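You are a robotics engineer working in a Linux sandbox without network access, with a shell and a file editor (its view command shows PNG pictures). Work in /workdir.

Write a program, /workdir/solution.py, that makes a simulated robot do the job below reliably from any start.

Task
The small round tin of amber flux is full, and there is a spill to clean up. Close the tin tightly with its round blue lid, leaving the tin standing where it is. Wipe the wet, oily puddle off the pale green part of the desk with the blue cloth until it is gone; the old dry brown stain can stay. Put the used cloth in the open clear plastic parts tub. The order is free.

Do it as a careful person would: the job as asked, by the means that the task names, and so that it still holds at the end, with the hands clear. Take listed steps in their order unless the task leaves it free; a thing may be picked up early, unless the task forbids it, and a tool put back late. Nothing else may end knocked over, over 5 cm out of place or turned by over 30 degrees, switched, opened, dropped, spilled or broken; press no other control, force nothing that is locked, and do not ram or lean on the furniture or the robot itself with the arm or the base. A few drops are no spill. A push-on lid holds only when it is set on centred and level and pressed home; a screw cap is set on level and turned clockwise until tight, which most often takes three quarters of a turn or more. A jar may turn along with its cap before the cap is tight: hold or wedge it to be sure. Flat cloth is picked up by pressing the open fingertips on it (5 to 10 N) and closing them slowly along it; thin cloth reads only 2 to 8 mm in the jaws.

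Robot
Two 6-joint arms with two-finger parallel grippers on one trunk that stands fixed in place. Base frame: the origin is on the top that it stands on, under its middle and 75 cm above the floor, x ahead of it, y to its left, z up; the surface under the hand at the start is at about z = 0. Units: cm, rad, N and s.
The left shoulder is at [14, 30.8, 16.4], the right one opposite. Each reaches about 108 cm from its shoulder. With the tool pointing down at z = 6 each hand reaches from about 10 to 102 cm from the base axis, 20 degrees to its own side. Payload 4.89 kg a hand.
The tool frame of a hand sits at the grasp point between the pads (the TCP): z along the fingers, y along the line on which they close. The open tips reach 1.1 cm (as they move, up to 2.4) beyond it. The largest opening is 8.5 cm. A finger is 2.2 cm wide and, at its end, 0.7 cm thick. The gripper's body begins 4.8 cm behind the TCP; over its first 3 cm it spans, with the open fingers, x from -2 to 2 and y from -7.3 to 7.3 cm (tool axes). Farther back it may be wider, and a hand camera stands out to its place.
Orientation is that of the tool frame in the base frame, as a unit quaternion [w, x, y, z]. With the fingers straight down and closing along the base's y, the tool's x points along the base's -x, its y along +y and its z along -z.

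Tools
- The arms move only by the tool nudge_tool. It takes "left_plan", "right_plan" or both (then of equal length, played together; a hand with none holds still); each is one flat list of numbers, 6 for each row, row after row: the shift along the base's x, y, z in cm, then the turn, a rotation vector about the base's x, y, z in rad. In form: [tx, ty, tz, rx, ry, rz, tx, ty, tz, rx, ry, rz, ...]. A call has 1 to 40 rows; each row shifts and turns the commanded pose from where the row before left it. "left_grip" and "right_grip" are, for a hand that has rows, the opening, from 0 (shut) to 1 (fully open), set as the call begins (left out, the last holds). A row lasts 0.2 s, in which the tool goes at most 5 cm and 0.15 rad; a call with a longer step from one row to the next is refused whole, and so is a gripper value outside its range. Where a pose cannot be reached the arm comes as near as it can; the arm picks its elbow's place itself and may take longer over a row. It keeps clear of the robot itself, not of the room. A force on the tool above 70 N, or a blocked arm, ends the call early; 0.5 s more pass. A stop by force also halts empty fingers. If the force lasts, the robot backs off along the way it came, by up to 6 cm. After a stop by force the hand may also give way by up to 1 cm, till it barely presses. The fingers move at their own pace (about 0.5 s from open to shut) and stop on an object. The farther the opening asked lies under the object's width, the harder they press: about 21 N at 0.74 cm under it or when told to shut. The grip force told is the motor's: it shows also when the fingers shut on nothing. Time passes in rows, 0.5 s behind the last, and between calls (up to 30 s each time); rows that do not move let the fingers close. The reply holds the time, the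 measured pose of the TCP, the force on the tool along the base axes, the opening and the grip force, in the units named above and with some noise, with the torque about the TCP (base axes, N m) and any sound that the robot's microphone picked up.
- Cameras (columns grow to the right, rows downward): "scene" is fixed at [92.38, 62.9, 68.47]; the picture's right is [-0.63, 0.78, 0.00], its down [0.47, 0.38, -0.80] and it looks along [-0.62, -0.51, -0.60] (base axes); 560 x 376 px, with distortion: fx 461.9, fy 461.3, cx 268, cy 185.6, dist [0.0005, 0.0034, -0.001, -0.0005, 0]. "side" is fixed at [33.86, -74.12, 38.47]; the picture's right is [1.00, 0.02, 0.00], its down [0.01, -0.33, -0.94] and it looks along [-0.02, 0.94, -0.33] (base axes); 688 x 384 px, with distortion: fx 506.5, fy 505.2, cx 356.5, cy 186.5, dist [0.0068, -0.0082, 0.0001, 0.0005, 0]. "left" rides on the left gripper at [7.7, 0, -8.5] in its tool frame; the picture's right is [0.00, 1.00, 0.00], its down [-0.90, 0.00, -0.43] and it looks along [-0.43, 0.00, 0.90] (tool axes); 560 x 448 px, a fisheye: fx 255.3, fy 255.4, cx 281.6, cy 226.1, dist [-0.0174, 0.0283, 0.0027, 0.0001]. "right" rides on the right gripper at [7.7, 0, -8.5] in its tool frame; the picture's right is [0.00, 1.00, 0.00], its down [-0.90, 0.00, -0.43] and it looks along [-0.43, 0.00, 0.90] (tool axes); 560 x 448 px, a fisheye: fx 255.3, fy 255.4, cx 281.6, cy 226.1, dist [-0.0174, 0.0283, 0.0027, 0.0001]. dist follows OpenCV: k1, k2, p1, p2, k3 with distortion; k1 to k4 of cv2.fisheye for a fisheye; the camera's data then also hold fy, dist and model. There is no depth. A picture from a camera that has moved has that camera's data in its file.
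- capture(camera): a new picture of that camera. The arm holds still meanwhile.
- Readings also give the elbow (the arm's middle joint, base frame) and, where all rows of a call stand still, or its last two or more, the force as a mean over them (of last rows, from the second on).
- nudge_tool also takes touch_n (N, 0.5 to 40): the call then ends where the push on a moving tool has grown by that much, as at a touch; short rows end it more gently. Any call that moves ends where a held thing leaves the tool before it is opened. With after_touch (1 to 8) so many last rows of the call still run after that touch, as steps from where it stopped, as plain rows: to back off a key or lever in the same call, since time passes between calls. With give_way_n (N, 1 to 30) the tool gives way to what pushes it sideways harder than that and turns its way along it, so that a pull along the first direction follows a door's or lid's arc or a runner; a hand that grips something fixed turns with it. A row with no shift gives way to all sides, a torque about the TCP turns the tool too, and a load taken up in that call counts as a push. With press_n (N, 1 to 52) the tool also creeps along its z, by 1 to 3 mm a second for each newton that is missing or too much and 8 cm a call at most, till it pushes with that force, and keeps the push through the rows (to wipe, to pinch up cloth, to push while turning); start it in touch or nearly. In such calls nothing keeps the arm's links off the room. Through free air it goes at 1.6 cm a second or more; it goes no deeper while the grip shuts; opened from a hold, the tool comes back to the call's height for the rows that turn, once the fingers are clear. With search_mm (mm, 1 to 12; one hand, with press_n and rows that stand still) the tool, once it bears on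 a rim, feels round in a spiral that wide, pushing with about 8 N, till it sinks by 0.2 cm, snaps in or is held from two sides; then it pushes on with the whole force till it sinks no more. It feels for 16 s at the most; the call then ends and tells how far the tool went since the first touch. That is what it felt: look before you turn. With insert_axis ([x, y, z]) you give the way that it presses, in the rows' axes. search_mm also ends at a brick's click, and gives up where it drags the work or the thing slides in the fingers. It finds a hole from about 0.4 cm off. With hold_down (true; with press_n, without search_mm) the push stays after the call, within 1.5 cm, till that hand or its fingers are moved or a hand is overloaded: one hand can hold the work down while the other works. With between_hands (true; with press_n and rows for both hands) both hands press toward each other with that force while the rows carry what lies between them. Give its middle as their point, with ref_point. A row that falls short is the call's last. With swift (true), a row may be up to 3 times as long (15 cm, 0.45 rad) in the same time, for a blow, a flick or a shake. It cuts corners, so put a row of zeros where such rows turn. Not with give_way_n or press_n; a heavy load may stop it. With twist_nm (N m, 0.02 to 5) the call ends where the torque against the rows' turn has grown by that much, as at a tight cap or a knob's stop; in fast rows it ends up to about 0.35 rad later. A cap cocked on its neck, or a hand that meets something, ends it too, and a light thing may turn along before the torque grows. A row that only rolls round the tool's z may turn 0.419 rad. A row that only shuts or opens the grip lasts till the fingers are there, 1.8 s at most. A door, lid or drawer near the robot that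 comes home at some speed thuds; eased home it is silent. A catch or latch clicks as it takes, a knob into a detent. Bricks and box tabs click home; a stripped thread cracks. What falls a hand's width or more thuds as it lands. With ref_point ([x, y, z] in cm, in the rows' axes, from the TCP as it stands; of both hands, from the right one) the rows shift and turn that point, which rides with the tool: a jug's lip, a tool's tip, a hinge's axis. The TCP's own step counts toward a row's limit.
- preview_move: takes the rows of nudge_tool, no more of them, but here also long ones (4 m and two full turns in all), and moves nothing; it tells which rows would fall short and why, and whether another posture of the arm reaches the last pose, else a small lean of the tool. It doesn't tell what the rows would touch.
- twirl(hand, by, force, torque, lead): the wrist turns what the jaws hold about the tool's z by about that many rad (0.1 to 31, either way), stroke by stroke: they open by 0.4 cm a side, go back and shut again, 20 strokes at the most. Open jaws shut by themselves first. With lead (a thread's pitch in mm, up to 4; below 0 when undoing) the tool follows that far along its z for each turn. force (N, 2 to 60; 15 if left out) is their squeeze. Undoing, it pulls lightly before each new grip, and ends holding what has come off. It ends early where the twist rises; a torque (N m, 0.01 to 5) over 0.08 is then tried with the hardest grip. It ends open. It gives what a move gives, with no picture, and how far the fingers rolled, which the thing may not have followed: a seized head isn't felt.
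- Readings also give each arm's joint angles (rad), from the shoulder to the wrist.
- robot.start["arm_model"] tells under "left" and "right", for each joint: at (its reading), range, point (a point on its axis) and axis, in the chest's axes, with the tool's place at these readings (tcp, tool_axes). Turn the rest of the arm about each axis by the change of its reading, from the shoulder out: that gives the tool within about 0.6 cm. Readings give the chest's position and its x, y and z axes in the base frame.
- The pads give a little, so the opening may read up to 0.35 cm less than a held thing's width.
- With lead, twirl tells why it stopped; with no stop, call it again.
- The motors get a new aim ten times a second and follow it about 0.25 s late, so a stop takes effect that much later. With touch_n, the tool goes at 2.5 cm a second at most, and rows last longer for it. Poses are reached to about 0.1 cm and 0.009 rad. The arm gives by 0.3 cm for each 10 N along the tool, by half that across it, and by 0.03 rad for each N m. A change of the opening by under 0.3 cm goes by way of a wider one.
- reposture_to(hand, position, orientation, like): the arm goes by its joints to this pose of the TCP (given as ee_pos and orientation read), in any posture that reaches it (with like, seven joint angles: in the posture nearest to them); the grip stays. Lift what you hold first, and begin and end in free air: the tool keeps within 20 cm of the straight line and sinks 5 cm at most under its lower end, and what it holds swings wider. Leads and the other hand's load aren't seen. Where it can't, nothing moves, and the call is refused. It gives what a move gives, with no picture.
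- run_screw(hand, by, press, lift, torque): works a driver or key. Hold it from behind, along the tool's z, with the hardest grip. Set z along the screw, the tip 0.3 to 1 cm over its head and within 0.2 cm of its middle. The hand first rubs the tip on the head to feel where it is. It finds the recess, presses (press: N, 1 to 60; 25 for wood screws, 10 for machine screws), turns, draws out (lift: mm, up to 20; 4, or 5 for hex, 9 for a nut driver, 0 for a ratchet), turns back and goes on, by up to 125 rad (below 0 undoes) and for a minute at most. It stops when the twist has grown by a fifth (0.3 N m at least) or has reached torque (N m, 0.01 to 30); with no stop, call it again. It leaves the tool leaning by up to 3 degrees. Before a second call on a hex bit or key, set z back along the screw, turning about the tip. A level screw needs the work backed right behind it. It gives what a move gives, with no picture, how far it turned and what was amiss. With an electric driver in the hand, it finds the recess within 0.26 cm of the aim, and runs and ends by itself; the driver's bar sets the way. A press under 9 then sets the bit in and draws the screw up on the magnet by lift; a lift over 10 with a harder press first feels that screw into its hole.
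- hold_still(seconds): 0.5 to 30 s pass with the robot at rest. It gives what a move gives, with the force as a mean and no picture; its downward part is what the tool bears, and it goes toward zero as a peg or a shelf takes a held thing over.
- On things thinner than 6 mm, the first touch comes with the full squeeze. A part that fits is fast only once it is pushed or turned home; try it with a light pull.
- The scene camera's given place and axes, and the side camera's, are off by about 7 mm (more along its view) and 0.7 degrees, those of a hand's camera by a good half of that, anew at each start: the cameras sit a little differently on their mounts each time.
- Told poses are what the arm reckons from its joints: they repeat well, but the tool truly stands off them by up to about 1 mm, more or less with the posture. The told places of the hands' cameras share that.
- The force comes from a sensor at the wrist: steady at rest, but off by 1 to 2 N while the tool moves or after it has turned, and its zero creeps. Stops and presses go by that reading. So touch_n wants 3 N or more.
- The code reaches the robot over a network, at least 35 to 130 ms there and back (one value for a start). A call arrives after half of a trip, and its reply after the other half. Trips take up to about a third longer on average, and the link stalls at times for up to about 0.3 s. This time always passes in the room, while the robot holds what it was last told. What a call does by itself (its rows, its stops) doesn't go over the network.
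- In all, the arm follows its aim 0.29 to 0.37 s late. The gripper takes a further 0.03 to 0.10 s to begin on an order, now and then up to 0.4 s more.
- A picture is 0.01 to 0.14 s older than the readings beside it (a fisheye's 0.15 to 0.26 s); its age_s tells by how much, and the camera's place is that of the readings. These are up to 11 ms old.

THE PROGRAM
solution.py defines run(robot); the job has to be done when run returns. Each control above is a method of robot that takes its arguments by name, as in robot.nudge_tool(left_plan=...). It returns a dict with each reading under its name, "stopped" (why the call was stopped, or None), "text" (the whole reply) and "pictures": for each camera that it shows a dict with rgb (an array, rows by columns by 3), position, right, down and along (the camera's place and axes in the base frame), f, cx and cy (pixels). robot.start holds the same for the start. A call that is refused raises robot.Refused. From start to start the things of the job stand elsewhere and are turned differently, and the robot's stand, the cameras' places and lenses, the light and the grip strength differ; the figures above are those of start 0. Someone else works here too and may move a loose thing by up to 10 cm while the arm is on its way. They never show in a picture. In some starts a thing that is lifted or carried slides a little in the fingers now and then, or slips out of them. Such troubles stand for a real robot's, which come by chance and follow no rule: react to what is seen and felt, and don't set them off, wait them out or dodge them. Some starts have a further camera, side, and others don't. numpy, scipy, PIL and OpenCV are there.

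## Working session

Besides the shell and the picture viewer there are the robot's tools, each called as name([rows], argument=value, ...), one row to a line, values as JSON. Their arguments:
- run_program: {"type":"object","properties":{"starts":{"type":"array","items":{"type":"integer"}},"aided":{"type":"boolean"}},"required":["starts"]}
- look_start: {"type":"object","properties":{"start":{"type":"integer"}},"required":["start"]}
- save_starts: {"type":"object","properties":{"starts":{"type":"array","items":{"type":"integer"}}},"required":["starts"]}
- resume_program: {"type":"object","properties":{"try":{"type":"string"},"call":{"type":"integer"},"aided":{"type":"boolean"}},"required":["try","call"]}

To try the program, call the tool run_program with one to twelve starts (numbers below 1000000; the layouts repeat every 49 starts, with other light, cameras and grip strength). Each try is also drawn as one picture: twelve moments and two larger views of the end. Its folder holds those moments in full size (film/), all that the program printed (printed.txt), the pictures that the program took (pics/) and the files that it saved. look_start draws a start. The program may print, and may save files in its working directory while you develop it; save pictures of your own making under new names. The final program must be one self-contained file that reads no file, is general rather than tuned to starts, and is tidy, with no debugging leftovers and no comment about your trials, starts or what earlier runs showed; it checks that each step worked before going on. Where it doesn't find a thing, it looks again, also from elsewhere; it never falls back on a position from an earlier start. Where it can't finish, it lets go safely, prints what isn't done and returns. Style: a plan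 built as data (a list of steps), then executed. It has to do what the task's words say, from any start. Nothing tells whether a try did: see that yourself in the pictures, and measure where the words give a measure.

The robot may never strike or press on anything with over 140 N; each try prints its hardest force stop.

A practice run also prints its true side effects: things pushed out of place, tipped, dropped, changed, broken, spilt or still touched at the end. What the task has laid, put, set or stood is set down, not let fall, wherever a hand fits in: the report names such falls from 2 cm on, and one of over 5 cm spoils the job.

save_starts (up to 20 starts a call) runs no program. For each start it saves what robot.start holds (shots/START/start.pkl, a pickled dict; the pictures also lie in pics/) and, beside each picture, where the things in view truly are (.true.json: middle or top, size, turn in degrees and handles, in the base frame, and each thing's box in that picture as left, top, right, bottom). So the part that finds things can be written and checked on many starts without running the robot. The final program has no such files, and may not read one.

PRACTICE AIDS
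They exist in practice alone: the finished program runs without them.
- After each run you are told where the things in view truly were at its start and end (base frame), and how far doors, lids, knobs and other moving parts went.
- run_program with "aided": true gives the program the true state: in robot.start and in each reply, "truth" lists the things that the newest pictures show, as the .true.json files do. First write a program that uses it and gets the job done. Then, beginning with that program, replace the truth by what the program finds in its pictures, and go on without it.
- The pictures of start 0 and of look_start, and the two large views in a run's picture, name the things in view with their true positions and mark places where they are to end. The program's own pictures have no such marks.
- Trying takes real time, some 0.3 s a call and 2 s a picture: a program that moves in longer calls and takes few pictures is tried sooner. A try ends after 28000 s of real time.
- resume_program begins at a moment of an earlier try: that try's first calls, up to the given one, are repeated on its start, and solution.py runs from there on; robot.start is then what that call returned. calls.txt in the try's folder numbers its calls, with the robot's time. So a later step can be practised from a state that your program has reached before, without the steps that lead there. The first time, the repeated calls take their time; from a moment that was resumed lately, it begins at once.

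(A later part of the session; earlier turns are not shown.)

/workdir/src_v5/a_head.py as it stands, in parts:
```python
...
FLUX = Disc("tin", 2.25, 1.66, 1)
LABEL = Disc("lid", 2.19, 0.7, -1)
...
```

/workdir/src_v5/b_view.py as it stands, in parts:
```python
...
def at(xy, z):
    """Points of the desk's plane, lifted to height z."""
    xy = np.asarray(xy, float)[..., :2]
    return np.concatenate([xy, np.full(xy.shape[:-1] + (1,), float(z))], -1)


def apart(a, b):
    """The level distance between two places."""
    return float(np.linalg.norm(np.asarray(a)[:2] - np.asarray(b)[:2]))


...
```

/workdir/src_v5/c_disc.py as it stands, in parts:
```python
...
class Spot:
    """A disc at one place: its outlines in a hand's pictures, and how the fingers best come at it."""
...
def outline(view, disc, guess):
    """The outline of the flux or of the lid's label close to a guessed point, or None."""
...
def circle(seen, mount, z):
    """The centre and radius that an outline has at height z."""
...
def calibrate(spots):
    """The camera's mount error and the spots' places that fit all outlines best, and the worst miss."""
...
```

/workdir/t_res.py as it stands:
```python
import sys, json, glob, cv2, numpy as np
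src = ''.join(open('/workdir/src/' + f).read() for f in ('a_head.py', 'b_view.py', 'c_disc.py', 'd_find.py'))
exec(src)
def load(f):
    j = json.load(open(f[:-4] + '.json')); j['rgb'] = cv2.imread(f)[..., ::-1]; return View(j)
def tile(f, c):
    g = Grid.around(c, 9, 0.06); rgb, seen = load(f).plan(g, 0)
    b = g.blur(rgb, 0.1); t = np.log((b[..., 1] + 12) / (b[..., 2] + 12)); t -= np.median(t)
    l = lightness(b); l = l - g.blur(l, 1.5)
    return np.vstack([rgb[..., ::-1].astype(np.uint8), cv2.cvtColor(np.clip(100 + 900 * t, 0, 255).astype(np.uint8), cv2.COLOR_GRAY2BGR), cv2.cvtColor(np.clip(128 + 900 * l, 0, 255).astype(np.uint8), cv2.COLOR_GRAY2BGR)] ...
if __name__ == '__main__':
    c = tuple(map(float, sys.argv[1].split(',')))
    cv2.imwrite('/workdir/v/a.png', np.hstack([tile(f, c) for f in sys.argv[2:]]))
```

run_program(starts=[40,41,42,43,44,45,46,47,48,5003])

```text
start 40: the program ran to its end; ended at 310 s after 145 calls; force stops 0; side effects: none; picture: runs/035_start40/film.png
truly, at the start (base frame, cm): flux tin middle [12.4, 13.7, 0.9], turned 124.0 degrees; microfibre cloth middle [45.7, 50.2, 0.3], its own corners [[56.8, 40.2, 0.3], [56.0, 60.6, 0.3], [35.4, 59.8, 0.3], [36.2, 39.4, 0.4]], 100% lying open; clear parts tub top [41.8, -8.9, 1.6], turned 125.0 degrees; black pen middle [45.7, 9.0, 0.8], turned 55.0 degrees; white power bank middle [52.9, 11.5, 1.3], turned 34.0 degrees; pink plastic hook middle [41.4, 1.2, 0.7], turned -120.0 degrees; soldering iron button middle [30.4, 3.2, 4.4], slid to -0.0 (shut 0.0, open 0.1); flux tin lid middle [45.0, 20.0, 0.3], turned 90.0 degrees; spare slide switch middle [47.8, -5.2, 2.0], turned 33.0 degrees; black plastic cap middle [56.7, 1.3, 0.9], turned 45.0 degrees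; cordless soldering iron middle [30.4, 5.0, 3.4], turned 90.0 degrees; pink pull tab middle [40.3, -4.8, 1.8], turned -144.0 degrees; precision screwdriver middle [50.8, -4.4, 0.9], turned 61.0 degrees; clear parts tub middle [41.9, -8.8, 4.1], turned 125.0 degrees; patterned trimmer body middle [41.6, -9.1, 2.7], turned -169.0 degrees; soldering iron stand middle [30.4, 2.2, 2.0], turned 90.0 degrees
truly, at the end (base frame, cm): flux tin middle [12.9, 13.9, 0.9], turned 123.0 degrees; microfibre cloth middle [41.9, -8.5, 4.6], its own corners [[49.2, -8.8, 2.1], [44.2, -3.6, 2.2], [39.9, -5.2, 2.2], [42.3, -10.8, 1.8]], 34% lying open; clear parts tub top [41.8, -8.8, 1.6], turned 125.0 degrees; clear parts tub middle [41.8, -8.8, 4.1], turned 125.0 degrees; patterned trimmer body middle [41.6, -9.1, 2.7], turned -169.0 degrees; spare slide switch middle [47.8, -5.2, 2.0], turned 33.0 degrees; black trimmer stand middle [40.5, -14.4, 3.1], turned 125.0 degrees; pink pull tab middle [40.3, -4.8, 1.8], turned -144.0 degrees; precision screwdriver middle [50.8, -4.4, 0.9], turned 61.0 degrees; wire nippers handle middle [41.4, -14.1, 0.8], turned to 0.0 degrees (shut -10.0, open 0.0); trimmer power button middle [52.9, -15.1, 1.0], slid to -0.0 (shut 0.0, open 0.1); trimmer cover middle [54.4, -12.6, 1.0], turned 57.0 degrees; wire nippers middle [38.9, -14.0, 0.9], turned 116.0 degrees; pink plastic hook middle [41.4, 1.2, 0.7], turned -120.0 degrees; wooden pry stick middle [38.9, -19.9, 1.2], turned 54.0 degrees; trimmer housing middle [49.3, -22.1, 1.0], turned 100.0 degrees
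truly, parts that move: soldering iron button slides from 0 (shut) to 1 (open) mm: -0 at the start, -0 to -0 on the way, -0 at the end; vise wing screw turns from 5160 (shut) to -2160 (open) degrees: -0 at the start, -0 to -0 on the way, -0 at the end; vise jaw slides from -9 (shut) to 22 (open) mm: -0 at the start, -0 to -0 on the way, -0 at the end; curved tweezers leg turns from 0 (shut) to 3 (open) degrees: -0 at the start, -0 to -0 on the way, -0 at the end; cell charger spring contact slides from -1 (shut) to 2 (open) mm: -0.6 at the start, -0.6 to -0.6 on the way, -0.6 at the end; wire nippers handle turns from -10 (shut) to 0 (open) degrees: 0 at the start, 0 to 0 on the way, 0 at the end; trimmer power button slides from 0 (shut) to 1 (open) mm: -0 at the start, -0 to -0 on the way, -0 at the end; charger button slides from 0 (shut) to 1 (open) mm: -0 at the start, -0 to -0 on the way, -0 at the end
done: close the tin
done: wipe up the puddle
done: put the cloth in the tub

start 41: the program ran to its end; ended at 262 s after 116 calls; force stops 0; side effects: none; picture: runs/035_start41/film.png
truly, at the start (base frame, cm): flux tin middle [37.7, 14.3, 0.9], turned -116.0 degrees; microfibre cloth middle [45.7, 45.2, 0.3], its own corners [[56.8, 35.2, 0.3], [56.0, 55.6, 0.3], [35.4, 54.8, 0.3], [36.2, 34.4, 0.4]], 100% lying open; clear parts tub top [41.8, -13.9, 1.6], turned 125.0 degrees; black plastic cap middle [56.7, -3.7, 0.9], turned 45.0 degrees; precision screwdriver middle [50.8, -9.4, 0.9], turned 61.0 degrees; spare slide switch middle [47.8, -10.2, 2.0], turned 33.0 degrees; white power bank middle [52.9, 6.5, 1.3], turned 34.0 degrees; black pen middle [45.7, 4.0, 0.8], turned 55.0 degrees; clear parts tub middle [41.9,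 -13.8, 4.1], turned 125.0 degrees; pink plastic hook middle [41.4, -3.8, 0.7], turned -120.0 degrees; trimmer cover middle [54.4, -17.6, 1.0], turned 57.0 degrees; pink pull tab middle [40.3, -9.8, 1.8], turned -144.0 degrees; patterned trimmer body middle [41.6, -14.1, 2.7], turned -169.0 degrees; trimmer power button middle [52.9, -20.1, 1.0], slid to -0.0 (shut 0.0, open 0.1); flux tin lid middle [45.0, 15.0, 0.3], turned 90.0 degrees; black trimmer stand middle [40.5, -19.4, 3.1], turned 125.0 degrees
truly, at the end (base frame, cm): flux tin middle [37.2, 14.4, 0.9], turned -116.0 degrees; microfibre cloth middle [41.6, -13.7, 5.2], its own corners [[50.2, -10.0, 2.0], [45.0, -8.4, 1.9], [36.6, -11.3, 1.9], [38.7, -15.7, 4.0]], 31% lying open; clear parts tub top [41.8, -13.9, 1.6], turned 125.0 degrees; clear parts tub middle [41.8, -13.9, 4.1], turned 125.0 degrees; patterned trimmer body middle [41.6, -14.1, 2.7], turned -169.0 degrees; spare slide switch middle [47.8, -10.2, 2.0], turned 33.0 degrees; black trimmer stand middle [40.5, -19.4, 3.1], turned 125.0 degrees; pink pull tab middle [40.3, -9.8, 1.8], turned -144.0 degrees; precision screwdriver middle [50.8, -9.4, 0.9], turned 61.0 degrees; wire nippers handle middle [41.4, -19.1, 0.8], turned to 0.0 degrees (shut -10.0, open 0.0); trimmer power button middle [52.9, -20.1, 1.0], slid to -0.0 (shut 0.0, open 0.1); trimmer cover middle [54.4, -17.6, 1.0], turned 57.0 degrees; wire nippers middle [38.9, -19.0, 0.9], turned 116.0 degrees; pink plastic hook middle [41.4, -3.8, 0.7], turned -120.0 degrees; wooden pry stick middle [38.9, -24.9, 1.2], turned 54.0 degrees; trimmer housing middle [49.3, -27.1, 1.0], turned 100.0 degrees
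truly, parts that move: trimmer power button slides from 0 (shut) to 1 (open) mm: -0 at the start, -0 to -0 on the way, -0 at the end; vise wing screw turns from 5160 (shut) to -2160 (open) degrees: -0 at the start, -0 to -0 on the way, -0 at the end; vise jaw slides from -9 (shut) to 22 (open) mm: -0 at the start, -0 to -0 on the way, -0 at the end; curved tweezers leg turns from 0 (shut) to 3 (open) degrees: -0 at the start, -0 to -0 on the way, -0 at the end; soldering iron button slides from 0 (shut) to 1 (open) mm: -0 at the start, -0 to -0 on the way, -0 at the end; cell charger spring contact slides from -1 (shut) to 2 (open) mm: -0.6 at the start, -0.6 to -0.6 on the way, -0.6 at the end; charger button slides from 0 (shut) to 1 (open) mm: -0 at the start, -0 to -0 on the way, -0 at the end; wire nippers handle turns from -10 (shut) to 0 (open) degrees: 0 at the start, 0 to 0 on the way, 0 at the end
done: close the tin
done: wipe up the puddle
done: put the cloth in the tub

start 42: the program ran to its end; ended at 272 s after 116 calls; force stops 0; side effects: none; picture: runs/035_start42/film.png
truly, at the start (base frame, cm): flux tin middle [36.0, 10.3, 0.9], turned -9.0 degrees; microfibre cloth middle [50.7, 45.2, 0.3], its own corners [[61.8, 35.2, 0.3], [61.0, 55.6, 0.3], [40.4, 54.8, 0.3], [41.2, 34.4, 0.4]], 100% lying open; clear parts tub top [46.8, -13.9, 1.6], turned 125.0 degrees; spare slide switch middle [52.8, -10.2, 2.0], turned 33.0 degrees; clear parts tub middle [46.9, -13.8, 4.1], turned 125.0 degrees; precision screwdriver middle [55.8, -9.4, 0.9], turned 61.0 degrees; patterned trimmer body middle [46.6, -14.1, 2.7], turned -169.0 degrees; pink pull tab middle [45.3, -9.8, 1.8], turned -144.0 degrees; black plastic cap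 middle [61.7, -3.7, 0.9], turned 45.0 degrees; trimmer cover middle [59.4, -17.6, 1.0], turned 57.0 degrees; pink plastic hook middle [46.4, -3.8, 0.7], turned -120.0 degrees; trimmer power button middle [57.9, -20.1, 1.0], slid to -0.0 (shut 0.0, open 0.1); black trimmer stand middle [45.5, -19.4, 3.1], turned 125.0 degrees; black pen middle [50.7, 4.0, 0.8], turned 55.0 degrees; white power bank middle [57.9, 6.5, 1.3], turned 34.0 degrees; wire nippers handle middle [46.4, -19.1, 0.8], turned to 0.0 degrees (shut -10.0, open 0.0)
truly, at the end (base frame, cm): flux tin middle [36.1, 10.9, 0.9], turned -9.0 degrees; microfibre cloth middle [46.2, -13.2, 5.0], its own corners [[51.8, -15.6, 2.1], [50.9, -6.9, 1.9], [40.3, -12.2, 1.8], [43.9, -16.5, 3.6]], 31% lying open; clear parts tub top [46.8, -13.8, 1.6], turned 125.0 degrees; clear parts tub middle [46.8, -13.8, 4.1], turned 125.0 degrees; patterned trimmer body middle [46.6, -14.1, 2.7], turned -169.0 degrees; spare slide switch middle [52.8, -10.2, 2.0], turned 33.0 degrees; black trimmer stand middle [45.5, -19.4, 3.1], turned 125.0 degrees; pink pull tab middle [45.3, -9.8, 1.8], turned -144.0 degrees; precision screwdriver middle [55.8, -9.4, 0.9], turned 61.0 degrees; wire nippers handle middle [46.4, -19.1, 0.8], turned to 0.0 degrees (shut -10.0, open 0.0); trimmer power button middle [57.9, -20.1, 1.0], slid to -0.0 (shut 0.0, open 0.1); trimmer cover middle [59.4, -17.6, 1.0], turned 57.0 degrees; wire nippers middle [43.9, -19.0, 0.9], turned 116.0 degrees; pink plastic hook middle [46.4, -3.8, 0.7], turned -120.0 degrees; wooden pry stick middle [43.9, -24.9, 1.2], turned 54.0 degrees; trimmer housing middle [54.3, -27.1, 1.0], turned 100.0 degrees
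truly, parts that move: trimmer power button slides from 0 (shut) to 1 (open) mm: -0 at the start, -0 to -0 on the way, -0 at the end; wire nippers handle turns from -10 (shut) to 0 (open) degrees: 0 at the start, 0 to 0 on the way, 0 at the end; vise wing screw turns from 5160 (shut) to -2160 (open) degrees: -0 at the start, -0 to -0 on the way, -0 at the end; vise jaw slides from -9 (shut) to 22 (open) mm: -0 at the start, -0 to -0 on the way, -0 at the end; curved tweezers leg turns from 0 (shut) to 3 (open) degrees: -0 at the start, -0 to -0 on the way, -0 at the end; soldering iron button slides from 0 (shut) to 1 (open) mm: -0 at the start, -0 to -0 on the way, -0 at the end; cell charger spring contact slides from -1 (shut) to 2 (open) mm: -0.6 at the start, -0.6 to -0.6 on the way, -0.6 at the end; charger button slides from 0 (shut) to 1 (open) mm: -0 at the start, -0 to -0 on the way, -0 at the end
done: close the tin
done: wipe up the puddle
done: put the cloth in the tub

start 43: the program ran to its end; ended at 268 s after 116 calls; force stops 0; side effects: none; picture: runs/035_start43/film.png
truly, at the start (base frame, cm): flux tin middle [13.2, 9.9, 0.9], turned 167.0 degrees; microfibre cloth middle [45.7, 40.2, 0.3], its own corners [[56.8, 30.2, 0.3], [56.0, 50.6, 0.3], [35.4, 49.8, 0.3], [36.2, 29.4, 0.4]], 100% lying open; clear parts tub top [41.8, -18.9, 1.6], turned 125.0 degrees; black plastic cap middle [56.7, -8.7, 0.9], turned 45.0 degrees; white power bank middle [52.9, 1.5, 1.3], turned 34.0 degrees; precision screwdriver middle [50.8, -14.4, 0.9], turned 61.0 degrees; spare slide switch middle [47.8, -15.2, 2.0], turned 33.0 degrees; black pen middle [45.7, -1.0, 0.8], turned 55.0 degrees; clear parts tub middle [41.9,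 -18.8, 4.1], turned 125.0 degrees; pink plastic hook middle [41.4, -8.8, 0.7], turned -120.0 degrees; pink pull tab middle [40.3, -14.8, 1.8], turned -144.0 degrees; patterned trimmer body middle [41.6, -19.1, 2.7], turned -169.0 degrees; trimmer cover middle [54.4, -22.6, 1.0], turned 57.0 degrees; trimmer power button middle [52.9, -25.1, 1.0], slid to -0.0 (shut 0.0, open 0.1); flux tin lid middle [45.0, 10.0, 0.3], turned 90.0 degrees; soldering iron button middle [30.4, -6.8, 4.4], slid to -0.0 (shut 0.0, open 0.1)
truly, at the end (base frame, cm): flux tin middle [12.6, 9.8, 0.9], turned 167.0 degrees; microfibre cloth middle [42.3, -19.0, 4.8], its own corners [[49.9, -17.6, 1.9], [46.3, -13.3, 1.9], [35.8, -18.5, 3.4], [41.0, -21.5, 2.5]], 37% lying open; clear parts tub top [41.9, -18.9, 1.6], turned 125.0 degrees; clear parts tub middle [41.9, -18.9, 4.1], turned 125.0 degrees; patterned trimmer body middle [41.6, -19.1, 2.7], turned -169.0 degrees; spare slide switch middle [47.8, -15.2, 2.0], turned 33.0 degrees; black trimmer stand middle [40.5, -24.4, 3.1], turned 125.0 degrees; pink pull tab middle [40.3, -14.8, 1.8], turned -144.0 degrees; precision screwdriver middle [50.8, -14.4, 0.9], turned 61.0 degrees; wire nippers handle middle [41.4, -24.1, 0.8], turned to 0.0 degrees (shut -10.0, open 0.0); trimmer cover middle [54.4, -22.6, 1.0], turned 57.0 degrees; wire nippers middle [38.9, -24.0, 0.9], turned 116.0 degrees; pink plastic hook middle [41.4, -8.8, 0.7], turned -120.0 degrees; wooden pry stick middle [38.9, -29.9, 1.2], turned 54.0 degrees; trimmer housing middle [49.3, -32.1, 1.0], turned 100.0 degrees; black plastic cap middle [56.7, -8.7, 0.9], turned 45.0 degrees
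truly, parts that move: trimmer power button slides from 0 (shut) to 1 (open) mm: -0 at the start, -0 to -0 on the way, -0 at the end; soldering iron button slides from 0 (shut) to 1 (open) mm: -0 at the start, -0 to -0 on the way, -0 at the end; vise wing screw turns from 5160 (shut) to -2160 (open) degrees: -0 at the start, -0 to -0 on the way, -0 at the end; curved tweezers leg turns from 0 (shut) to 3 (open) degrees: -0 at the start, -0 to -0 on the way, -0 at the end; vise jaw slides from -9 (shut) to 22 (open) mm: -0 at the start, -0 to -0 on the way, -0 at the end; charger button slides from 0 (shut) to 1 (open) mm: -0 at the start, -0 to -0 on the way, -0 at the end; cell charger spring contact slides from -1 (shut) to 2 (open) mm: -0.6 at the start, -0.6 to -0.6 on the way, -0.6 at the end; power bank button slides from 0 (shut) to 1 (open) mm: -0 at the start, -0 to -0 on the way, -0 at the end
done: close the tin
done: wipe up the puddle
done: put the cloth in the tub

start 44: the program ran to its end; ended at 342 s after 174 calls; force stops 0; side effects: none; picture: runs/035_start44/film.png
truly, at the start (base frame, cm): flux tin middle [32.0, 18.6, 0.9], turned 175.0 degrees; microfibre cloth middle [45.7, 50.2, 0.3], its own corners [[56.8, 40.2, 0.3], [56.0, 60.6, 0.3], [35.4, 59.8, 0.3], [36.2, 39.4, 0.4]], 100% lying open; clear parts tub top [41.8, -8.9, 1.6], turned 125.0 degrees; spare slide switch middle [47.8, -5.2, 2.0], turned 33.0 degrees; black pen middle [45.7, 9.0, 0.8], turned 55.0 degrees; clear parts tub middle [41.9, -8.8, 4.1], turned 125.0 degrees; pink plastic hook middle [41.4, 1.2, 0.7], turned -120.0 degrees; pink pull tab middle [40.3, -4.8, 1.8], turned -144.0 degrees; precision screwdriver middle [50.8, -4.4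, 0.9], turned 61.0 degrees; white power bank middle [52.9, 11.5, 1.3], turned 34.0 degrees; black plastic cap middle [56.7, 1.3, 0.9], turned 45.0 degrees; soldering iron button middle [30.4, 3.2, 4.4], slid to -0.0 (shut 0.0, open 0.1); patterned trimmer body middle [41.6, -9.1, 2.7], turned -169.0 degrees; cordless soldering iron middle [30.4, 5.0, 3.4], turned 90.0 degrees; soldering iron stand middle [30.4, 2.2, 2.0], turned 90.0 degrees; flux tin lid middle [45.0, 20.0, 0.3], turned 90.0 degrees
truly, at the end (base frame, cm): flux tin middle [31.8, 18.3, 0.9], turned 174.0 degrees; microfibre cloth middle [41.2, -8.7, 4.8], its own corners [[50.3, -8.8, 1.9], [45.9, -2.6, 1.9], [36.0, -10.0, 3.3], [40.7, -11.0, 3.7]], 33% lying open; clear parts tub top [41.8, -8.8, 1.6], turned 125.0 degrees; clear parts tub middle [41.8, -8.8, 4.1], turned 125.0 degrees; patterned trimmer body middle [41.6, -9.1, 2.7], turned -169.0 degrees; spare slide switch middle [47.8, -5.2, 2.0], turned 33.0 degrees; black trimmer stand middle [40.5, -14.4, 3.1], turned 125.0 degrees; pink pull tab middle [40.3, -4.8, 1.8], turned -144.0 degrees; precision screwdriver middle [50.8, -4.4, 0.9], turned 61.0 degrees; wire nippers handle middle [41.4, -14.1, 0.8], turned to 0.0 degrees (shut -10.0, open 0.0); trimmer power button middle [52.9, -15.1, 1.0], slid to -0.0 (shut 0.0, open 0.1); trimmer cover middle [54.4, -12.6, 1.0], turned 57.0 degrees; wire nippers middle [38.9, -14.0, 0.9], turned 116.0 degrees; pink plastic hook middle [41.4, 1.2, 0.7], turned -120.0 degrees; wooden pry stick middle [38.9, -19.9, 1.2], turned 54.0 degrees; trimmer housing middle [49.3, -22.1, 1.0], turned 100.0 degrees
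truly, parts that move: soldering iron button slides from 0 (shut) to 1 (open) mm: -0 at the start, -0 to -0 on the way, -0 at the end; vise wing screw turns from 5160 (shut) to -2160 (open) degrees: -0 at the start, -0 to -0 on the way, -0 at the end; vise jaw slides from -9 (shut) to 22 (open) mm: -0 at the start, -0 to -0 on the way, -0 at the end; circuit board spring contact slides from -1 (shut) to 2 (open) mm: -0.3 at the start, -0.3 to -0.3 on the way, -0.3 at the end; curved tweezers leg turns from 0 (shut) to 3 (open) degrees: -0 at the start, -0 to -0 on the way, -0 at the end; cell charger spring contact slides from -1 (shut) to 2 (open) mm: -0.6 at the start, -0.6 to -0.6 on the way, -0.6 at the end; charger button slides from 0 (shut) to 1 (open) mm: -0 at the start, -0 to -0 on the way, -0 at the end; wire nippers handle turns from -10 (shut) to 0 (open) degrees: 0 at the start, 0 to 0 on the way, 0 at the end
carry_lid: the lid slipped out of the fingers
done: close the tin
done: wipe up the puddle
done: put the cloth in the tub

start 45: the program ran to its end; ended at 256 s after 116 calls; force stops 0; side effects: none; picture: runs/035_start45/film.png
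truly, at the start (base frame, cm): flux tin middle [34.7, 27.0, 0.9], turned 179.0 degrees; microfibre cloth middle [45.7, 45.2, 0.3], its own corners [[56.8, 35.2, 0.3], [56.0, 55.6, 0.3], [35.4, 54.8, 0.3], [36.2, 34.4, 0.4]], 100% lying open; clear parts tub top [41.8, -13.9, 1.6], turned 125.0 degrees; spare slide switch middle [47.8, -10.2, 2.0], turned 33.0 degrees; black pen middle [45.7, 4.0, 0.8], turned 55.0 degrees; pink plastic hook middle [41.4, -3.8, 0.7], turned -120.0 degrees; clear parts tub middle [41.9, -13.8, 4.1], turned 125.0 degrees; white power bank middle [52.9, 6.5, 1.3], turned 34.0 degrees; pink pull tab middle [40.3, -9.8, 1.8], turned -144.0 degrees; precision screwdriver middle [50.8, -9.4, 0.9], turned 61.0 degrees; black plastic cap middle [56.7, -3.7, 0.9], turned 45.0 degrees; soldering iron button middle [30.4, -1.8, 4.4], slid to -0.0 (shut 0.0, open 0.1); patterned trimmer body middle [41.6, -14.1, 2.7], turned -169.0 degrees; cordless soldering iron middle [30.4, 0.0, 3.4], turned 90.0 degrees; flux tin lid middle [45.0, 15.0, 0.3], turned 90.0 degrees; soldering iron stand middle [30.4, -2.8, 2.0], turned 90.0 degrees
truly, at the end (base frame, cm): flux tin middle [35.3, 26.8, 0.9], turned 178.0 degrees; microfibre cloth middle [42.4, -13.6, 4.8], its own corners [[47.6, -12.3, 2.0], [48.1, -7.8, 2.1], [32.5, -17.0, 1.9], [42.2, -18.5, 2.4]], 33% lying open; clear parts tub top [41.8, -13.9, 1.6], turned 125.0 degrees; clear parts tub middle [41.8, -13.9, 4.1], turned 125.0 degrees; patterned trimmer body middle [41.6, -14.1, 2.7], turned -169.0 degrees; spare slide switch middle [47.8, -10.2, 2.0], turned 34.0 degrees; black trimmer stand middle [40.5, -19.4, 3.1], turned 125.0 degrees; pink pull tab middle [40.3, -9.8, 1.8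], turned -144.0 degrees; precision screwdriver middle [50.8, -9.4, 0.9], turned 61.0 degrees; wire nippers handle middle [41.4, -19.1, 0.8], turned to 0.0 degrees (shut -10.0, open 0.0); trimmer power button middle [52.9, -20.1, 1.0], slid to -0.0 (shut 0.0, open 0.1); trimmer cover middle [54.4, -17.6, 1.0], turned 57.0 degrees; wire nippers middle [38.9, -19.0, 0.9], turned 116.0 degrees; pink plastic hook middle [41.4, -3.8, 0.7], turned -120.0 degrees; wooden pry stick middle [38.9, -24.9, 1.2], turned 54.0 degrees; trimmer housing middle [49.3, -27.1, 1.0], turned 100.0 degrees
truly, parts that move: soldering iron button slides from 0 (shut) to 1 (open) mm: -0 at the start, -0 to -0 on the way, -0 at the end; vise wing screw turns from 5160 (shut) to -2160 (open) degrees: -0 at the start, -0 to -0 on the way, -0 at the end; circuit board spring contact slides from -1 (shut) to 2 (open) mm: -0.3 at the start, -0.3 to -0.3 on the way, -0.3 at the end; vise jaw slides from -9 (shut) to 22 (open) mm: -0 at the start, -0 to -0 on the way, -0 at the end; curved tweezers leg turns from 0 (shut) to 3 (open) degrees: -0 at the start, -0 to -0 on the way, -0 at the end; trimmer power button slides from 0 (shut) to 1 (open) mm: -0 at the start, -0 to -0 on the way, -0 at the end; cell charger spring contact slides from -1 (shut) to 2 (open) mm: -0.6 at the start, -0.6 to -0.6 on the way, -0.6 at the end; charger button slides from 0 (shut) to 1 (open) mm: -0 at the start, -0 to -0 on the way, -0 at the end
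done: close the tin
done: wipe up the puddle
done: put the cloth in the tub

start 46: the program ran to its end; ended at 264 s after 116 calls; force stops 0; side effects: none; picture: runs/035_start46/film.png
truly, at the start (base frame, cm): flux tin middle [54.4, 16.2, 0.9], turned -127.0 degrees; microfibre cloth middle [45.7, 45.2, 0.3], its own corners [[56.8, 35.2, 0.3], [56.0, 55.6, 0.3], [35.4, 54.8, 0.3], [36.2, 34.4, 0.4]], 100% lying open; clear parts tub top [41.8, -13.9, 1.6], turned 125.0 degrees; black plastic cap middle [56.7, -3.7, 0.9], turned 45.0 degrees; precision screwdriver middle [50.8, -9.4, 0.9], turned 61.0 degrees; spare slide switch middle [47.8, -10.2, 2.0], turned 33.0 degrees; white power bank middle [52.9, 6.5, 1.3], turned 34.0 degrees; clear parts tub middle [41.9, -13.8, 4.1], turned 125.0 degrees; trimmer cover middle [54.4, -17.6, 1.0], turned 57.0 degrees; black pen middle [45.7, 4.0, 0.8], turned 55.0 degrees; patterned trimmer body middle [41.6, -14.1, 2.7], turned -169.0 degrees; pink pull tab middle [40.3, -9.8, 1.8], turned -144.0 degrees; pink plastic hook middle [41.4, -3.8, 0.7], turned -120.0 degrees; trimmer power button middle [52.9, -20.1, 1.0], slid to -0.0 (shut 0.0, open 0.1); black trimmer stand middle [40.5, -19.4, 3.1], turned 125.0 degrees; wire nippers handle middle [41.4, -19.1, 0.8], turned to 0.0 degrees (shut -10.0, open 0.0)
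truly, at the end (base frame, cm): flux tin middle [53.7, 16.2, 0.9], turned -126.0 degrees; microfibre cloth middle [41.8, -14.4, 5.4], its own corners [[47.6, -7.6, 1.9], [45.0, -8.1, 2.0], [36.3, -12.1, 2.2], [38.8, -16.0, 3.9]], 28% lying open; clear parts tub top [41.9, -13.9, 1.6], turned 125.0 degrees; clear parts tub middle [41.9, -13.9, 4.1], turned 125.0 degrees; patterned trimmer body middle [41.6, -14.1, 2.7], turned -169.0 degrees; spare slide switch middle [47.8, -10.2, 2.0], turned 33.0 degrees; black trimmer stand middle [40.5, -19.5, 3.1], turned 124.0 degrees; pink pull tab middle [40.3, -9.8, 1.8], turned -144.0 degrees; precision screwdriver middle [50.8, -9.4, 0.9], turned 61.0 degrees; wire nippers handle middle [41.4, -19.1, 0.8], turned to 0.0 degrees (shut -10.0, open 0.0); trimmer power button middle [52.9, -20.1, 1.0], slid to -0.0 (shut 0.0, open 0.1); trimmer cover middle [54.4, -17.6, 1.0], turned 57.0 degrees; wire nippers middle [38.9, -19.0, 0.9], turned 116.0 degrees; pink plastic hook middle [41.4, -3.8, 0.7], turned -120.0 degrees; wooden pry stick middle [38.9, -24.9, 1.2], turned 54.0 degrees; trimmer housing middle [49.3, -27.1, 1.0], turned 100.0 degrees
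truly, parts that move: trimmer power button slides from 0 (shut) to 1 (open) mm: -0 at the start, -0 to -0 on the way, -0 at the end; wire nippers handle turns from -10 (shut) to 0 (open) degrees: 0 at the start, 0 to 0 on the way, 0 at the end; vise wing screw turns from 5160 (shut) to -2160 (open) degrees: -0 at the start, -0 to -0 on the way, -0 at the end; vise jaw slides from -9 (shut) to 22 (open) mm: -0 at the start, -0 to -0 on the way, -0 at the end; curved tweezers leg turns from 0 (shut) to 3 (open) degrees: -0 at the start, -0 to -0 on the way, -0 at the end; soldering iron button slides from 0 (shut) to 1 (open) mm: -0 at the start, -0 to -0 on the way, -0 at the end; cell charger spring contact slides from -1 (shut) to 2 (open) mm: -0.6 at the start, -0.6 to -0.6 on the way, -0.6 at the end; power bank button slides from 0 (shut) to 1 (open) mm: -0 at the start, -0 to -0 on the way, -0 at the end
done: close the tin
done: wipe up the puddle
done: put the cloth in the tub

start 47: the program ran to its end; ended at 251 s after 115 calls; force stops 0; side effects: none; picture: runs/035_start47/film.png
truly, at the start (base frame, cm): flux tin middle [30.4, 13.2, 0.9], turned 123.0 degrees; microfibre cloth middle [45.7, 40.2, 0.3], its own corners [[56.8, 30.2, 0.3], [55.9, 50.6, 0.3], [35.3, 49.8, 0.3], [36.2, 29.4, 0.4]], 100% lying open; clear parts tub top [41.9, -18.8, 1.6], turned 125.0 degrees; black plastic cap middle [56.7, -8.7, 0.9], turned 45.0 degrees; white power bank middle [52.9, 1.5, 1.3], turned 34.0 degrees; precision screwdriver middle [50.8, -14.4, 0.9], turned 61.0 degrees; spare slide switch middle [47.8, -15.2, 2.0], turned 33.0 degrees; black pen middle [45.7, -1.0, 0.8], turned 55.0 degrees; clear parts tub middle [41.9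, -18.8, 4.1], turned 125.0 degrees; pink plastic hook middle [41.4, -8.8, 0.7], turned -120.0 degrees; pink pull tab middle [40.3, -14.8, 1.8], turned -144.0 degrees; patterned trimmer body middle [41.6, -19.1, 2.7], turned -169.0 degrees; trimmer cover middle [54.4, -22.6, 1.0], turned 57.0 degrees; flux tin lid middle [45.0, 10.0, 0.3], turned 90.0 degrees; trimmer power button middle [52.9, -25.1, 1.0], slid to -0.0 (shut 0.0, open 0.1); soldering iron button middle [30.4, -6.8, 4.4], slid to -0.0 (shut 0.0, open 0.1)
truly, at the end (base frame, cm): flux tin middle [29.8, 13.2, 0.9], turned 122.0 degrees; microfibre cloth middle [40.6, -17.7, 4.8], its own corners [[49.4, -17.8, 1.9], [47.4, -14.0, 2.1], [37.1, -15.9, 1.8], [38.4, -20.4, 4.0]], 28% lying open; clear parts tub top [41.9, -18.8, 1.6], turned 125.0 degrees; clear parts tub middle [41.9, -18.8, 4.1], turned 125.0 degrees; patterned trimmer body middle [41.6, -19.1, 2.7], turned -169.0 degrees; spare slide switch middle [48.0, -14.9, 2.0], turned 32.0 degrees; black trimmer stand middle [40.5, -24.4, 3.1], turned 125.0 degrees; pink pull tab middle [40.3, -14.8, 1.8], turned -144.0 degrees; precision screwdriver middle [50.8, -14.4, 0.9], turned 61.0 degrees; wire nippers handle middle [41.4, -24.1, 0.8], turned to 0.0 degrees (shut -10.0, open 0.0); trimmer power button middle [52.9, -25.1, 1.0], slid to -0.0 (shut 0.0, open 0.1); trimmer cover middle [54.4, -22.6, 1.0], turned 57.0 degrees; wire nippers middle [38.9, -24.0, 0.9], turned 116.0 degrees; pink plastic hook middle [41.4, -8.8, 0.7], turned -120.0 degrees; wooden pry stick middle [38.9, -29.9, 1.2], turned 54.0 degrees; trimmer housing middle [49.4, -32.1, 1.0], turned 100.0 degrees
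truly, parts that move: trimmer power button slides from 0 (shut) to 1 (open) mm: -0 at the start, -0 to -0 on the way, -0 at the end; soldering iron button slides from 0 (shut) to 1 (open) mm: -0 at the start, -0 to -0 on the way, -0 at the end; circuit board spring contact slides from -1 (shut) to 2 (open) mm: -0.3 at the start, -0.3 to -0.3 on the way, -0.3 at the end; vise wing screw turns from 5160 (shut) to -2160 (open) degrees: -0 at the start, -0 to -0 on the way, -0 at the end; curved tweezers leg turns from 0 (shut) to 3 (open) degrees: -0 at the start, -0 to -0 on the way, -0 at the end; vise jaw slides from -9 (shut) to 22 (open) mm: -0 at the start, -0 to -0 on the way, -0 at the end; cell charger spring contact slides from -1 (shut) to 2 (open) mm: -0.6 at the start, -0.6 to -0.6 on the way, -0.6 at the end; charger button slides from 0 (shut) to 1 (open) mm: -0 at the start, -0 to -0 on the way, -0 at the end
done: close the tin
done: wipe up the puddle
done: put the cloth in the tub

start 48: the program ran to its end; ended at 272 s after 119 calls; force stops 0; side effects: none; picture: runs/035_start48/film.png
truly, at the start (base frame, cm): flux tin middle [12.3, 10.5, 0.9], turned -130.0 degrees; microfibre cloth middle [45.7, 45.2, 0.3], its own corners [[56.8, 35.2, 0.3], [56.0, 55.6, 0.3], [35.4, 54.8, 0.3], [36.2, 34.4, 0.4]], 100% lying open; clear parts tub top [41.8, -13.9, 1.6], turned 125.0 degrees; cell charger plug middle [22.5, 52.7, 5.6], turned 0.0 degrees; cell charger cord middle [23.4, 43.5, 0.7]; cell charger spring contact middle [28.7, 31.2, 3.0], slid to -0.06 (shut -0.1, open 0.2); black plastic cap middle [56.7, -3.7, 0.9], turned 45.0 degrees; charger button middle [25.8, 32.0, 2.5], slid to -0.0 (shut 0.0, open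 0.1); precision screwdriver middle [50.8, -9.4, 0.9], turned 61.0 degrees; spare slide switch middle [47.8, -10.2, 2.0], turned 33.0 degrees; white power bank middle [52.9, 6.5, 1.3], turned 34.0 degrees; black pen middle [45.7, 4.0, 0.8], turned 55.0 degrees; clear parts tub middle [41.9, -13.8, 4.1], turned 125.0 degrees; cell charger middle [27.0, 29.0, 1.9], turned -90.0 degrees; pink plastic hook middle [41.4, -3.8, 0.7], turned -120.0 degrees; pink pull tab middle [40.3, -9.8, 1.8], turned -144.0 degrees
truly, at the end (base frame, cm): flux tin middle [11.7, 10.8, 0.9], turned -130.0 degrees; microfibre cloth middle [41.7, -14.3, 4.8], its own corners [[47.3, -13.6, 1.9], [44.9, -10.3, 3.0], [35.2, -14.5, 3.2], [39.4, -16.7, 2.3]], 37% lying open; clear parts tub top [41.8, -13.9, 1.6], turned 125.0 degrees; clear parts tub middle [41.8, -13.9, 4.1], turned 125.0 degrees; patterned trimmer body middle [41.6, -14.1, 2.7], turned -169.0 degrees; spare slide switch middle [47.8, -10.2, 2.0], turned 33.0 degrees; black trimmer stand middle [40.5, -19.6, 3.1], turned 125.0 degrees; pink pull tab middle [40.3, -9.8, 1.8], turned -144.0 degrees; precision screwdriver middle [50.8, -9.4, 0.9], turned 61.0 degrees; wire nippers handle middle [41.4, -19.1, 0.8], turned to 0.0 degrees (shut -10.0, open 0.0); trimmer power button middle [52.9, -20.1, 1.0], slid to -0.0 (shut 0.0, open 0.1); trimmer cover middle [54.4, -17.6, 1.0], turned 57.0 degrees; wire nippers middle [38.9, -19.0, 0.9], turned 116.0 degrees; pink plastic hook middle [41.4, -3.8, 0.7], turned -120.0 degrees; wooden pry stick middle [38.9, -24.9, 1.2], turned 54.0 degrees; trimmer housing middle [49.3, -27.1, 1.0], turned 100.0 degrees
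truly, parts that move: cell charger spring contact slides from -1 (shut) to 2 (open) mm: -0.6 at the start, -0.6 to -0.6 on the way, -0.6 at the end; charger button slides from 0 (shut) to 1 (open) mm: -0 at the start, -0 to -0 on the way, -0 at the end; vise wing screw turns from 5160 (shut) to -2160 (open) degrees: -0 at the start, -0 to -0 on the way, -0 at the end; vise jaw slides from -9 (shut) to 22 (open) mm: -0 at the start, -0 to -0 on the way, -0 at the end; curved tweezers leg turns from 0 (shut) to 3 (open) degrees: -0 at the start, -0 to -0 on the way, -0 at the end; soldering iron button slides from 0 (shut) to 1 (open) mm: -0 at the start, -0 to -0 on the way, -0 at the end; wire nippers handle turns from -10 (shut) to 0 (open) degrees: 0 at the start, 0 to 0 on the way, 0 at the end; trimmer power button slides from 0 (shut) to 1 (open) mm: -0 at the start, -0 to -0 on the way, -0 at the end
done: close the tin
done: wipe up the puddle
done: put the cloth in the tub

start 5003: the program ran to its end; ended at 261 s after 115 calls; force stops 0; side effects: none; picture: runs/035_start5003/film.png
truly, at the start (base frame, cm): flux tin middle [35.9, 15.1, 0.9], turned 57.0 degrees; microfibre cloth middle [50.7, 45.2, 0.3], its own corners [[61.8, 35.2, 0.3], [61.0, 55.6, 0.3], [40.4, 54.8, 0.3], [41.2, 34.4, 0.4]], 100% lying open; clear parts tub top [46.8, -13.9, 1.6], turned 125.0 degrees; soldering iron button middle [35.4, -1.8, 4.4], slid to -0.0 (shut 0.0, open 0.1); clear parts tub middle [46.9, -13.8, 4.1], turned 125.0 degrees; cordless soldering iron middle [35.4, 0.0, 3.4], turned 90.0 degrees; pink pull tab middle [45.3, -9.8, 1.8], turned -144.0 degrees; patterned trimmer body middle [46.6, -14.1, 2.7], turned -169.0 degrees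; spare slide switch middle [52.8, -10.2, 2.0], turned 33.0 degrees; pink plastic hook middle [46.4, -3.8, 0.7], turned -120.0 degrees; black pen middle [50.7, 4.0, 0.8], turned 55.0 degrees; precision screwdriver middle [55.8, -9.4, 0.9], turned 61.0 degrees; soldering iron stand middle [35.4, -2.8, 2.0], turned 90.0 degrees; black trimmer stand middle [45.5, -19.4, 3.1], turned 125.0 degrees; contact cleaner nozzle middle [28.4, -31.6, 21.4], slid to -0.0 (shut 0.0, open 0.3); white power bank middle [57.9, 6.5, 1.3], turned 34.0 degrees
truly, at the end (base frame, cm): flux tin middle [35.3, 15.0, 0.9], turned 56.0 degrees; microfibre cloth middle [46.7, -13.7, 5.1], its own corners [[55.1, -9.4, 2.2], [50.1, -8.4, 1.9], [41.7, -11.6, 1.9], [44.6, -16.6, 3.2]], 31% lying open; clear parts tub top [46.8, -13.9, 1.6], turned 125.0 degrees; clear parts tub middle [46.8, -13.9, 4.1], turned 125.0 degrees; patterned trimmer body middle [46.6, -14.1, 2.7], turned -169.0 degrees; spare slide switch middle [52.8, -10.2, 2.0], turned 33.0 degrees; black trimmer stand middle [45.5, -19.4, 3.1], turned 125.0 degrees; pink pull tab middle [45.3, -9.8, 1.8], turned -144.0 degrees; precision screwdriver middle [55.8, -9.4, 0.9], turned 61.0 degrees; wire nippers handle middle [46.4, -19.1, 0.8], turned to 0.0 degrees (shut -10.0, open 0.0); trimmer power button middle [57.9, -20.1, 1.0], slid to -0.0 (shut 0.0, open 0.1); trimmer cover middle [59.4, -17.6, 1.0], turned 57.0 degrees; wire nippers middle [43.9, -19.0, 0.9], turned 116.0 degrees; pink plastic hook middle [46.4, -3.8, 0.7], turned -120.0 degrees; wooden pry stick middle [43.9, -24.9, 1.2], turned 54.0 degrees; trimmer housing middle [54.3, -27.1, 1.0], turned 100.0 degrees
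truly, parts that move: soldering iron button slides from 0 (shut) to 1 (open) mm: -0 at the start, -0 to -0 on the way, -0 at the end; contact cleaner nozzle slides from 0 (shut) to 3 (open) mm: -0 at the start, -0 to -0 on the way, -0 at the end; vise wing screw turns from 5160 (shut) to -2160 (open) degrees: -0 at the start, -0 to -0 on the way, -0 at the end; vise jaw slides from -9 (shut) to 22 (open) mm: -0 at the start, -0 to -0 on the way, -0 at the end; circuit board spring contact slides from -1 (shut) to 2 (open) mm: -0.3 at the start, -0.3 to -0.3 on the way, -0.3 at the end; curved tweezers leg turns from 0 (shut) to 3 (open) degrees: -0 at the start, -0 to -0 on the way, -0 at the end; trimmer power button slides from 0 (shut) to 1 (open) mm: -0 at the start, -0 to -0 on the way, -0 at the end; cell charger spring contact slides from -1 (shut) to 2 (open) mm: -0.6 at the start, -0.6 to -0.6 on the way, -0.6 at the end
done: close the tin
done: wipe up the puddle
done: put the cloth in the tub
```

```bash
cd /workdir && md5sum solution.py && python3 t_verify.py 035 40:12.9,13.9:45.7,50.2 41:37.2,14.4:45.7,45.2 42:36.1,10.9:50.7,45.2 43:12.6,9.8:45.7,40.2 44:31.8,18.3:45.7,50.2 45:35.3,26.8:45.7,45.2 46:53.7,16.2:45.7,45.2 47:29.8,13.2:45.7,40.2 48:11.7,10.8:45.7,45.2 5003:35.3,15.0:50.7,45.2; ls runs/035_start44; cat runs/035_start44/printed.txt; sed -n 44,110p runs/035_start44/calls.txt | tr '\n' ';' | cut -c1-1500
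```

```text
5763b8406e51073f8d88a59a21c6c53f  solution.py
calls.txt
film
film.png
pics
printed.txt
solution.py
carry_lid: the lid slipped out of the fingers
done: close the tin
done: wipe up the puddle
done: put the cloth in the tub
44 58.8 s nudge_tool;45 60.9 s nudge_tool;46 62.6 s nudge_tool;47 62.7 s capture;48 65.7 s nudge_tool;49 67.8 s nudge_tool;50 69.5 s nudge_tool;51 69.9 s preview_move;52 73.8 s nudge_tool;53 74.0 s capture;54 75.5 s nudge_tool;55 75.7 s preview_move;56 79.0 s nudge_tool;57 79.1 s capture;58 79.3 s preview_move;59 83.6 s nudge_tool;60 83.7 s capture;61 83.9 s preview_move;62 87.0 s nudge_tool;63 87.1 s capture;64 87.6 s preview_move;65 90.8 s nudge_tool;66 90.9 s capture;67 92.5 s nudge_tool;68 92.6 s preview_move;69 96.0 s nudge_tool;70 96.1 s capture;71 96.4 s preview_move;72 100.7 s nudge_tool;73 100.8 s capture;74 101.1 s preview_move;75 104.2 s nudge_tool;76 104.4 s capture;77 105.1 s preview_move;78 105.2 s preview_move;79 105.3 s preview_move;80 108.5 s nudge_tool;81 108.6 s capture;82 111.1 s nudge_tool;83 111.2 s capture;84 112.9 s nudge_tool;85 113.0 s preview_move;86 116.0 s nudge_tool;87 116.1 s capture;88 116.5 s preview_move;89 120.8 s nudge_tool;90 120.9 s capture;91 121.2 s preview_move;92 124.3 s nudge_tool;93 124.4 s capture;94 124.8 s preview_move;95 124.9 s preview_move;96 125.1 s preview_move;97 127.4 s nudge_tool;98 127.5 s capture;99 129.9 s nudge_tool;100 130.1 s capture;101 132.3 s nudge_tool;102 132.5 s capture;103 135.4 s nudge_tool;104 137.5 s nudge_tool;105 139.2 s nudge_tool;106 139.3 s capture;107 142.9 s nudge_tool;108 143.0 s capture;109 145.8 s nudge_tool;110 147.1 s nudge_tool;
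```

View /workdir/v/a.png

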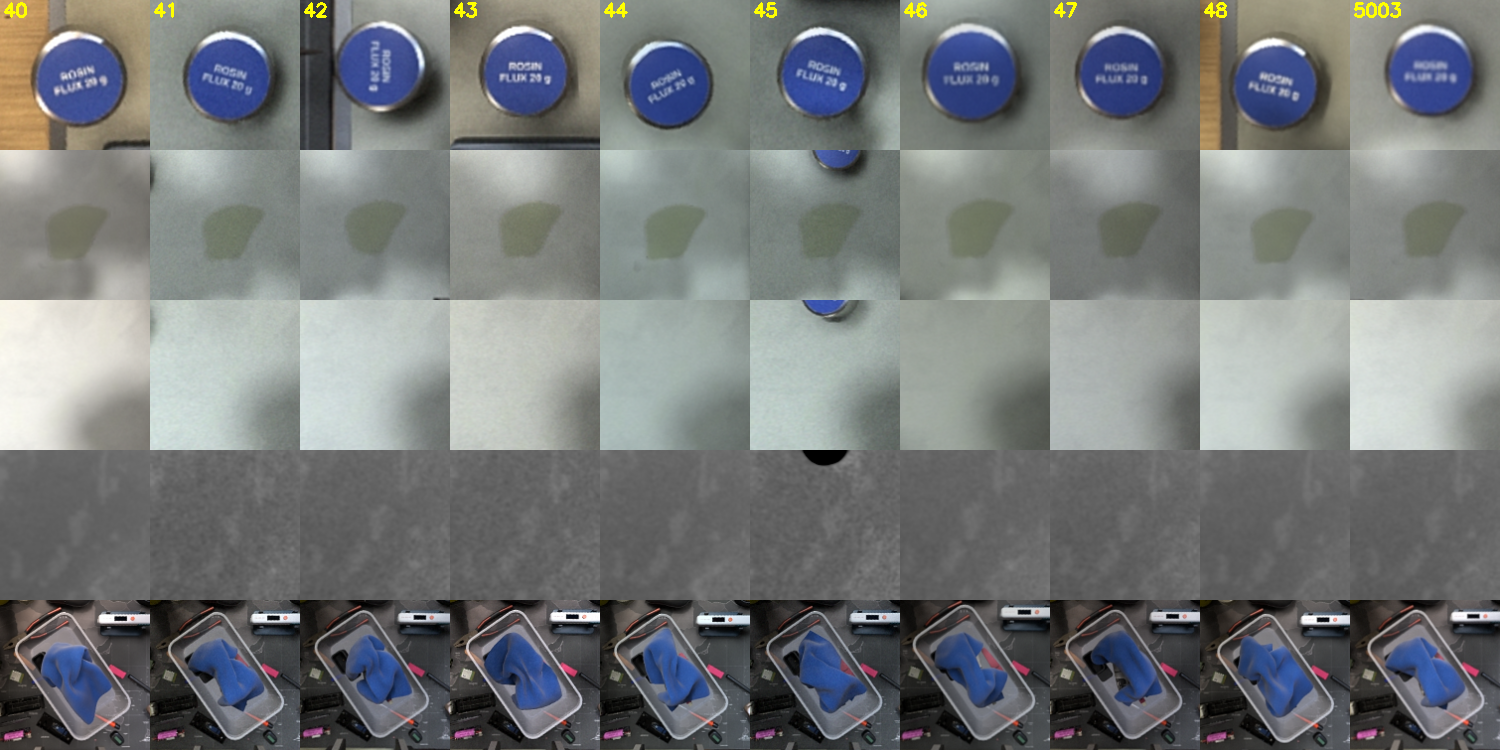

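```bash
cd /workdir && cat > t_seat.py <<'E'
from t_res import *
runs = {'035_start40': ((12.4,13.7),(12.9,13.9),(45,20)), '035_start41': ((37.7,14.3),(37.2,14.4),(45,15)), '035_start42': ((36,10.3),(36.1,10.9),(50,15)),
        '035_start43': ((13.2,9.9),(12.6,9.8),(45,10)), '035_start44': ((32,18.6),(31.8,18.3),(45,20)), '035_start45': ((34.7,27),(35.3,26.8),(45,15)),
        '035_start46': ((54.4,16.2),(53.7,16.2),(45,15)), '035_start47': ((30.4,13.2),(29.8,13.2),(45,10)), '035_start48': ((12.3,10.5),(11.7,10.8),(45,15)),
        '035_start5003': ((35.9,15.1),(35.3,15),(50,15)),
        '034_start154': ((54.2,19.2),(53.5,19.1),(45,10)), '034_start114': ((35.6,18.4),(36.2,18.3),(45,15)), '034_start174': ((51.5,16.7),(52.1,16.6),(45,15))}
for d, (t0, t1, l0) in runs.items():
    fs = sorted(f for f in glob.glob(f'runs/{d}/pics/*.png') if not f.split('/')[-1].startswith('000'))
    pos = {f: np.array(json.load(open(f[:-4] + '.json'))['position']) for f in fs}
    ft = [f for f in fs if 19 < pos[f][2] < 20 and apart(pos[f], t1) < 9][-1]
    side = ft.split('_')[-1]
    early = [f for f in fs if f.endswith(side) and f < ft and 15 < pos[f][2] < 21][:10]
    spots = [Spot(FLUX, at(t0, FLUX.height)), Spot(LABEL, at(l0, LABEL.height))]
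    for s in spots:
        for f in early:
            if apart(pos[f], s.place) < 13:
                o = outline(load(f), s.disc, s.place)
                if o: s.outlines.append(o)
    mount, places, miss = calibrate(spots)
    r = np.mean([circle(o, mount, places[1][2])[2] for o in spots[1].outlines])
    o = outline(load(ft), LABEL, at(t1, 1.9))
    zs = np.arange(1.0, 3.0, 0.01)
    z = zs[np.argmin([abs(circle(o, mount, z)[2] - r) for z in zs])]
    print(d, 'label height %.2f' % z, 'lid on desk %.2f' % places[1][2], 'miss %.2f' % miss)
E
python3 t_seat.py
```

```text
035_start40 label height 1.86 lid on desk 0.73 miss 0.03
035_start41 label height 1.96 lid on desk 0.70 miss 0.03
035_start42 label height 1.92 lid on desk 0.71 miss 0.03
035_start43 label height 1.90 lid on desk 0.69 miss 0.01
035_start44 label height 1.89 lid on desk 0.70 miss 0.03
035_start45 label height 1.90 lid on desk 0.71 miss 0.03
035_start46 label height 1.90 lid on desk 0.71 miss 0.02
035_start47 label height 1.89 lid on desk 0.71 miss 0.03
035_start48 label height 1.87 lid on desk 0.71 miss 0.02
035_start5003 label height 1.86 lid on desk 0.70 miss 0.03
034_start154 label height 1.98 lid on desk 0.70 miss 0.02
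034_start114 label height 1.94 lid on desk 0.68 miss 0.04
034_start174 label height 1.87 lid on desk 0.70 miss 0.02
```

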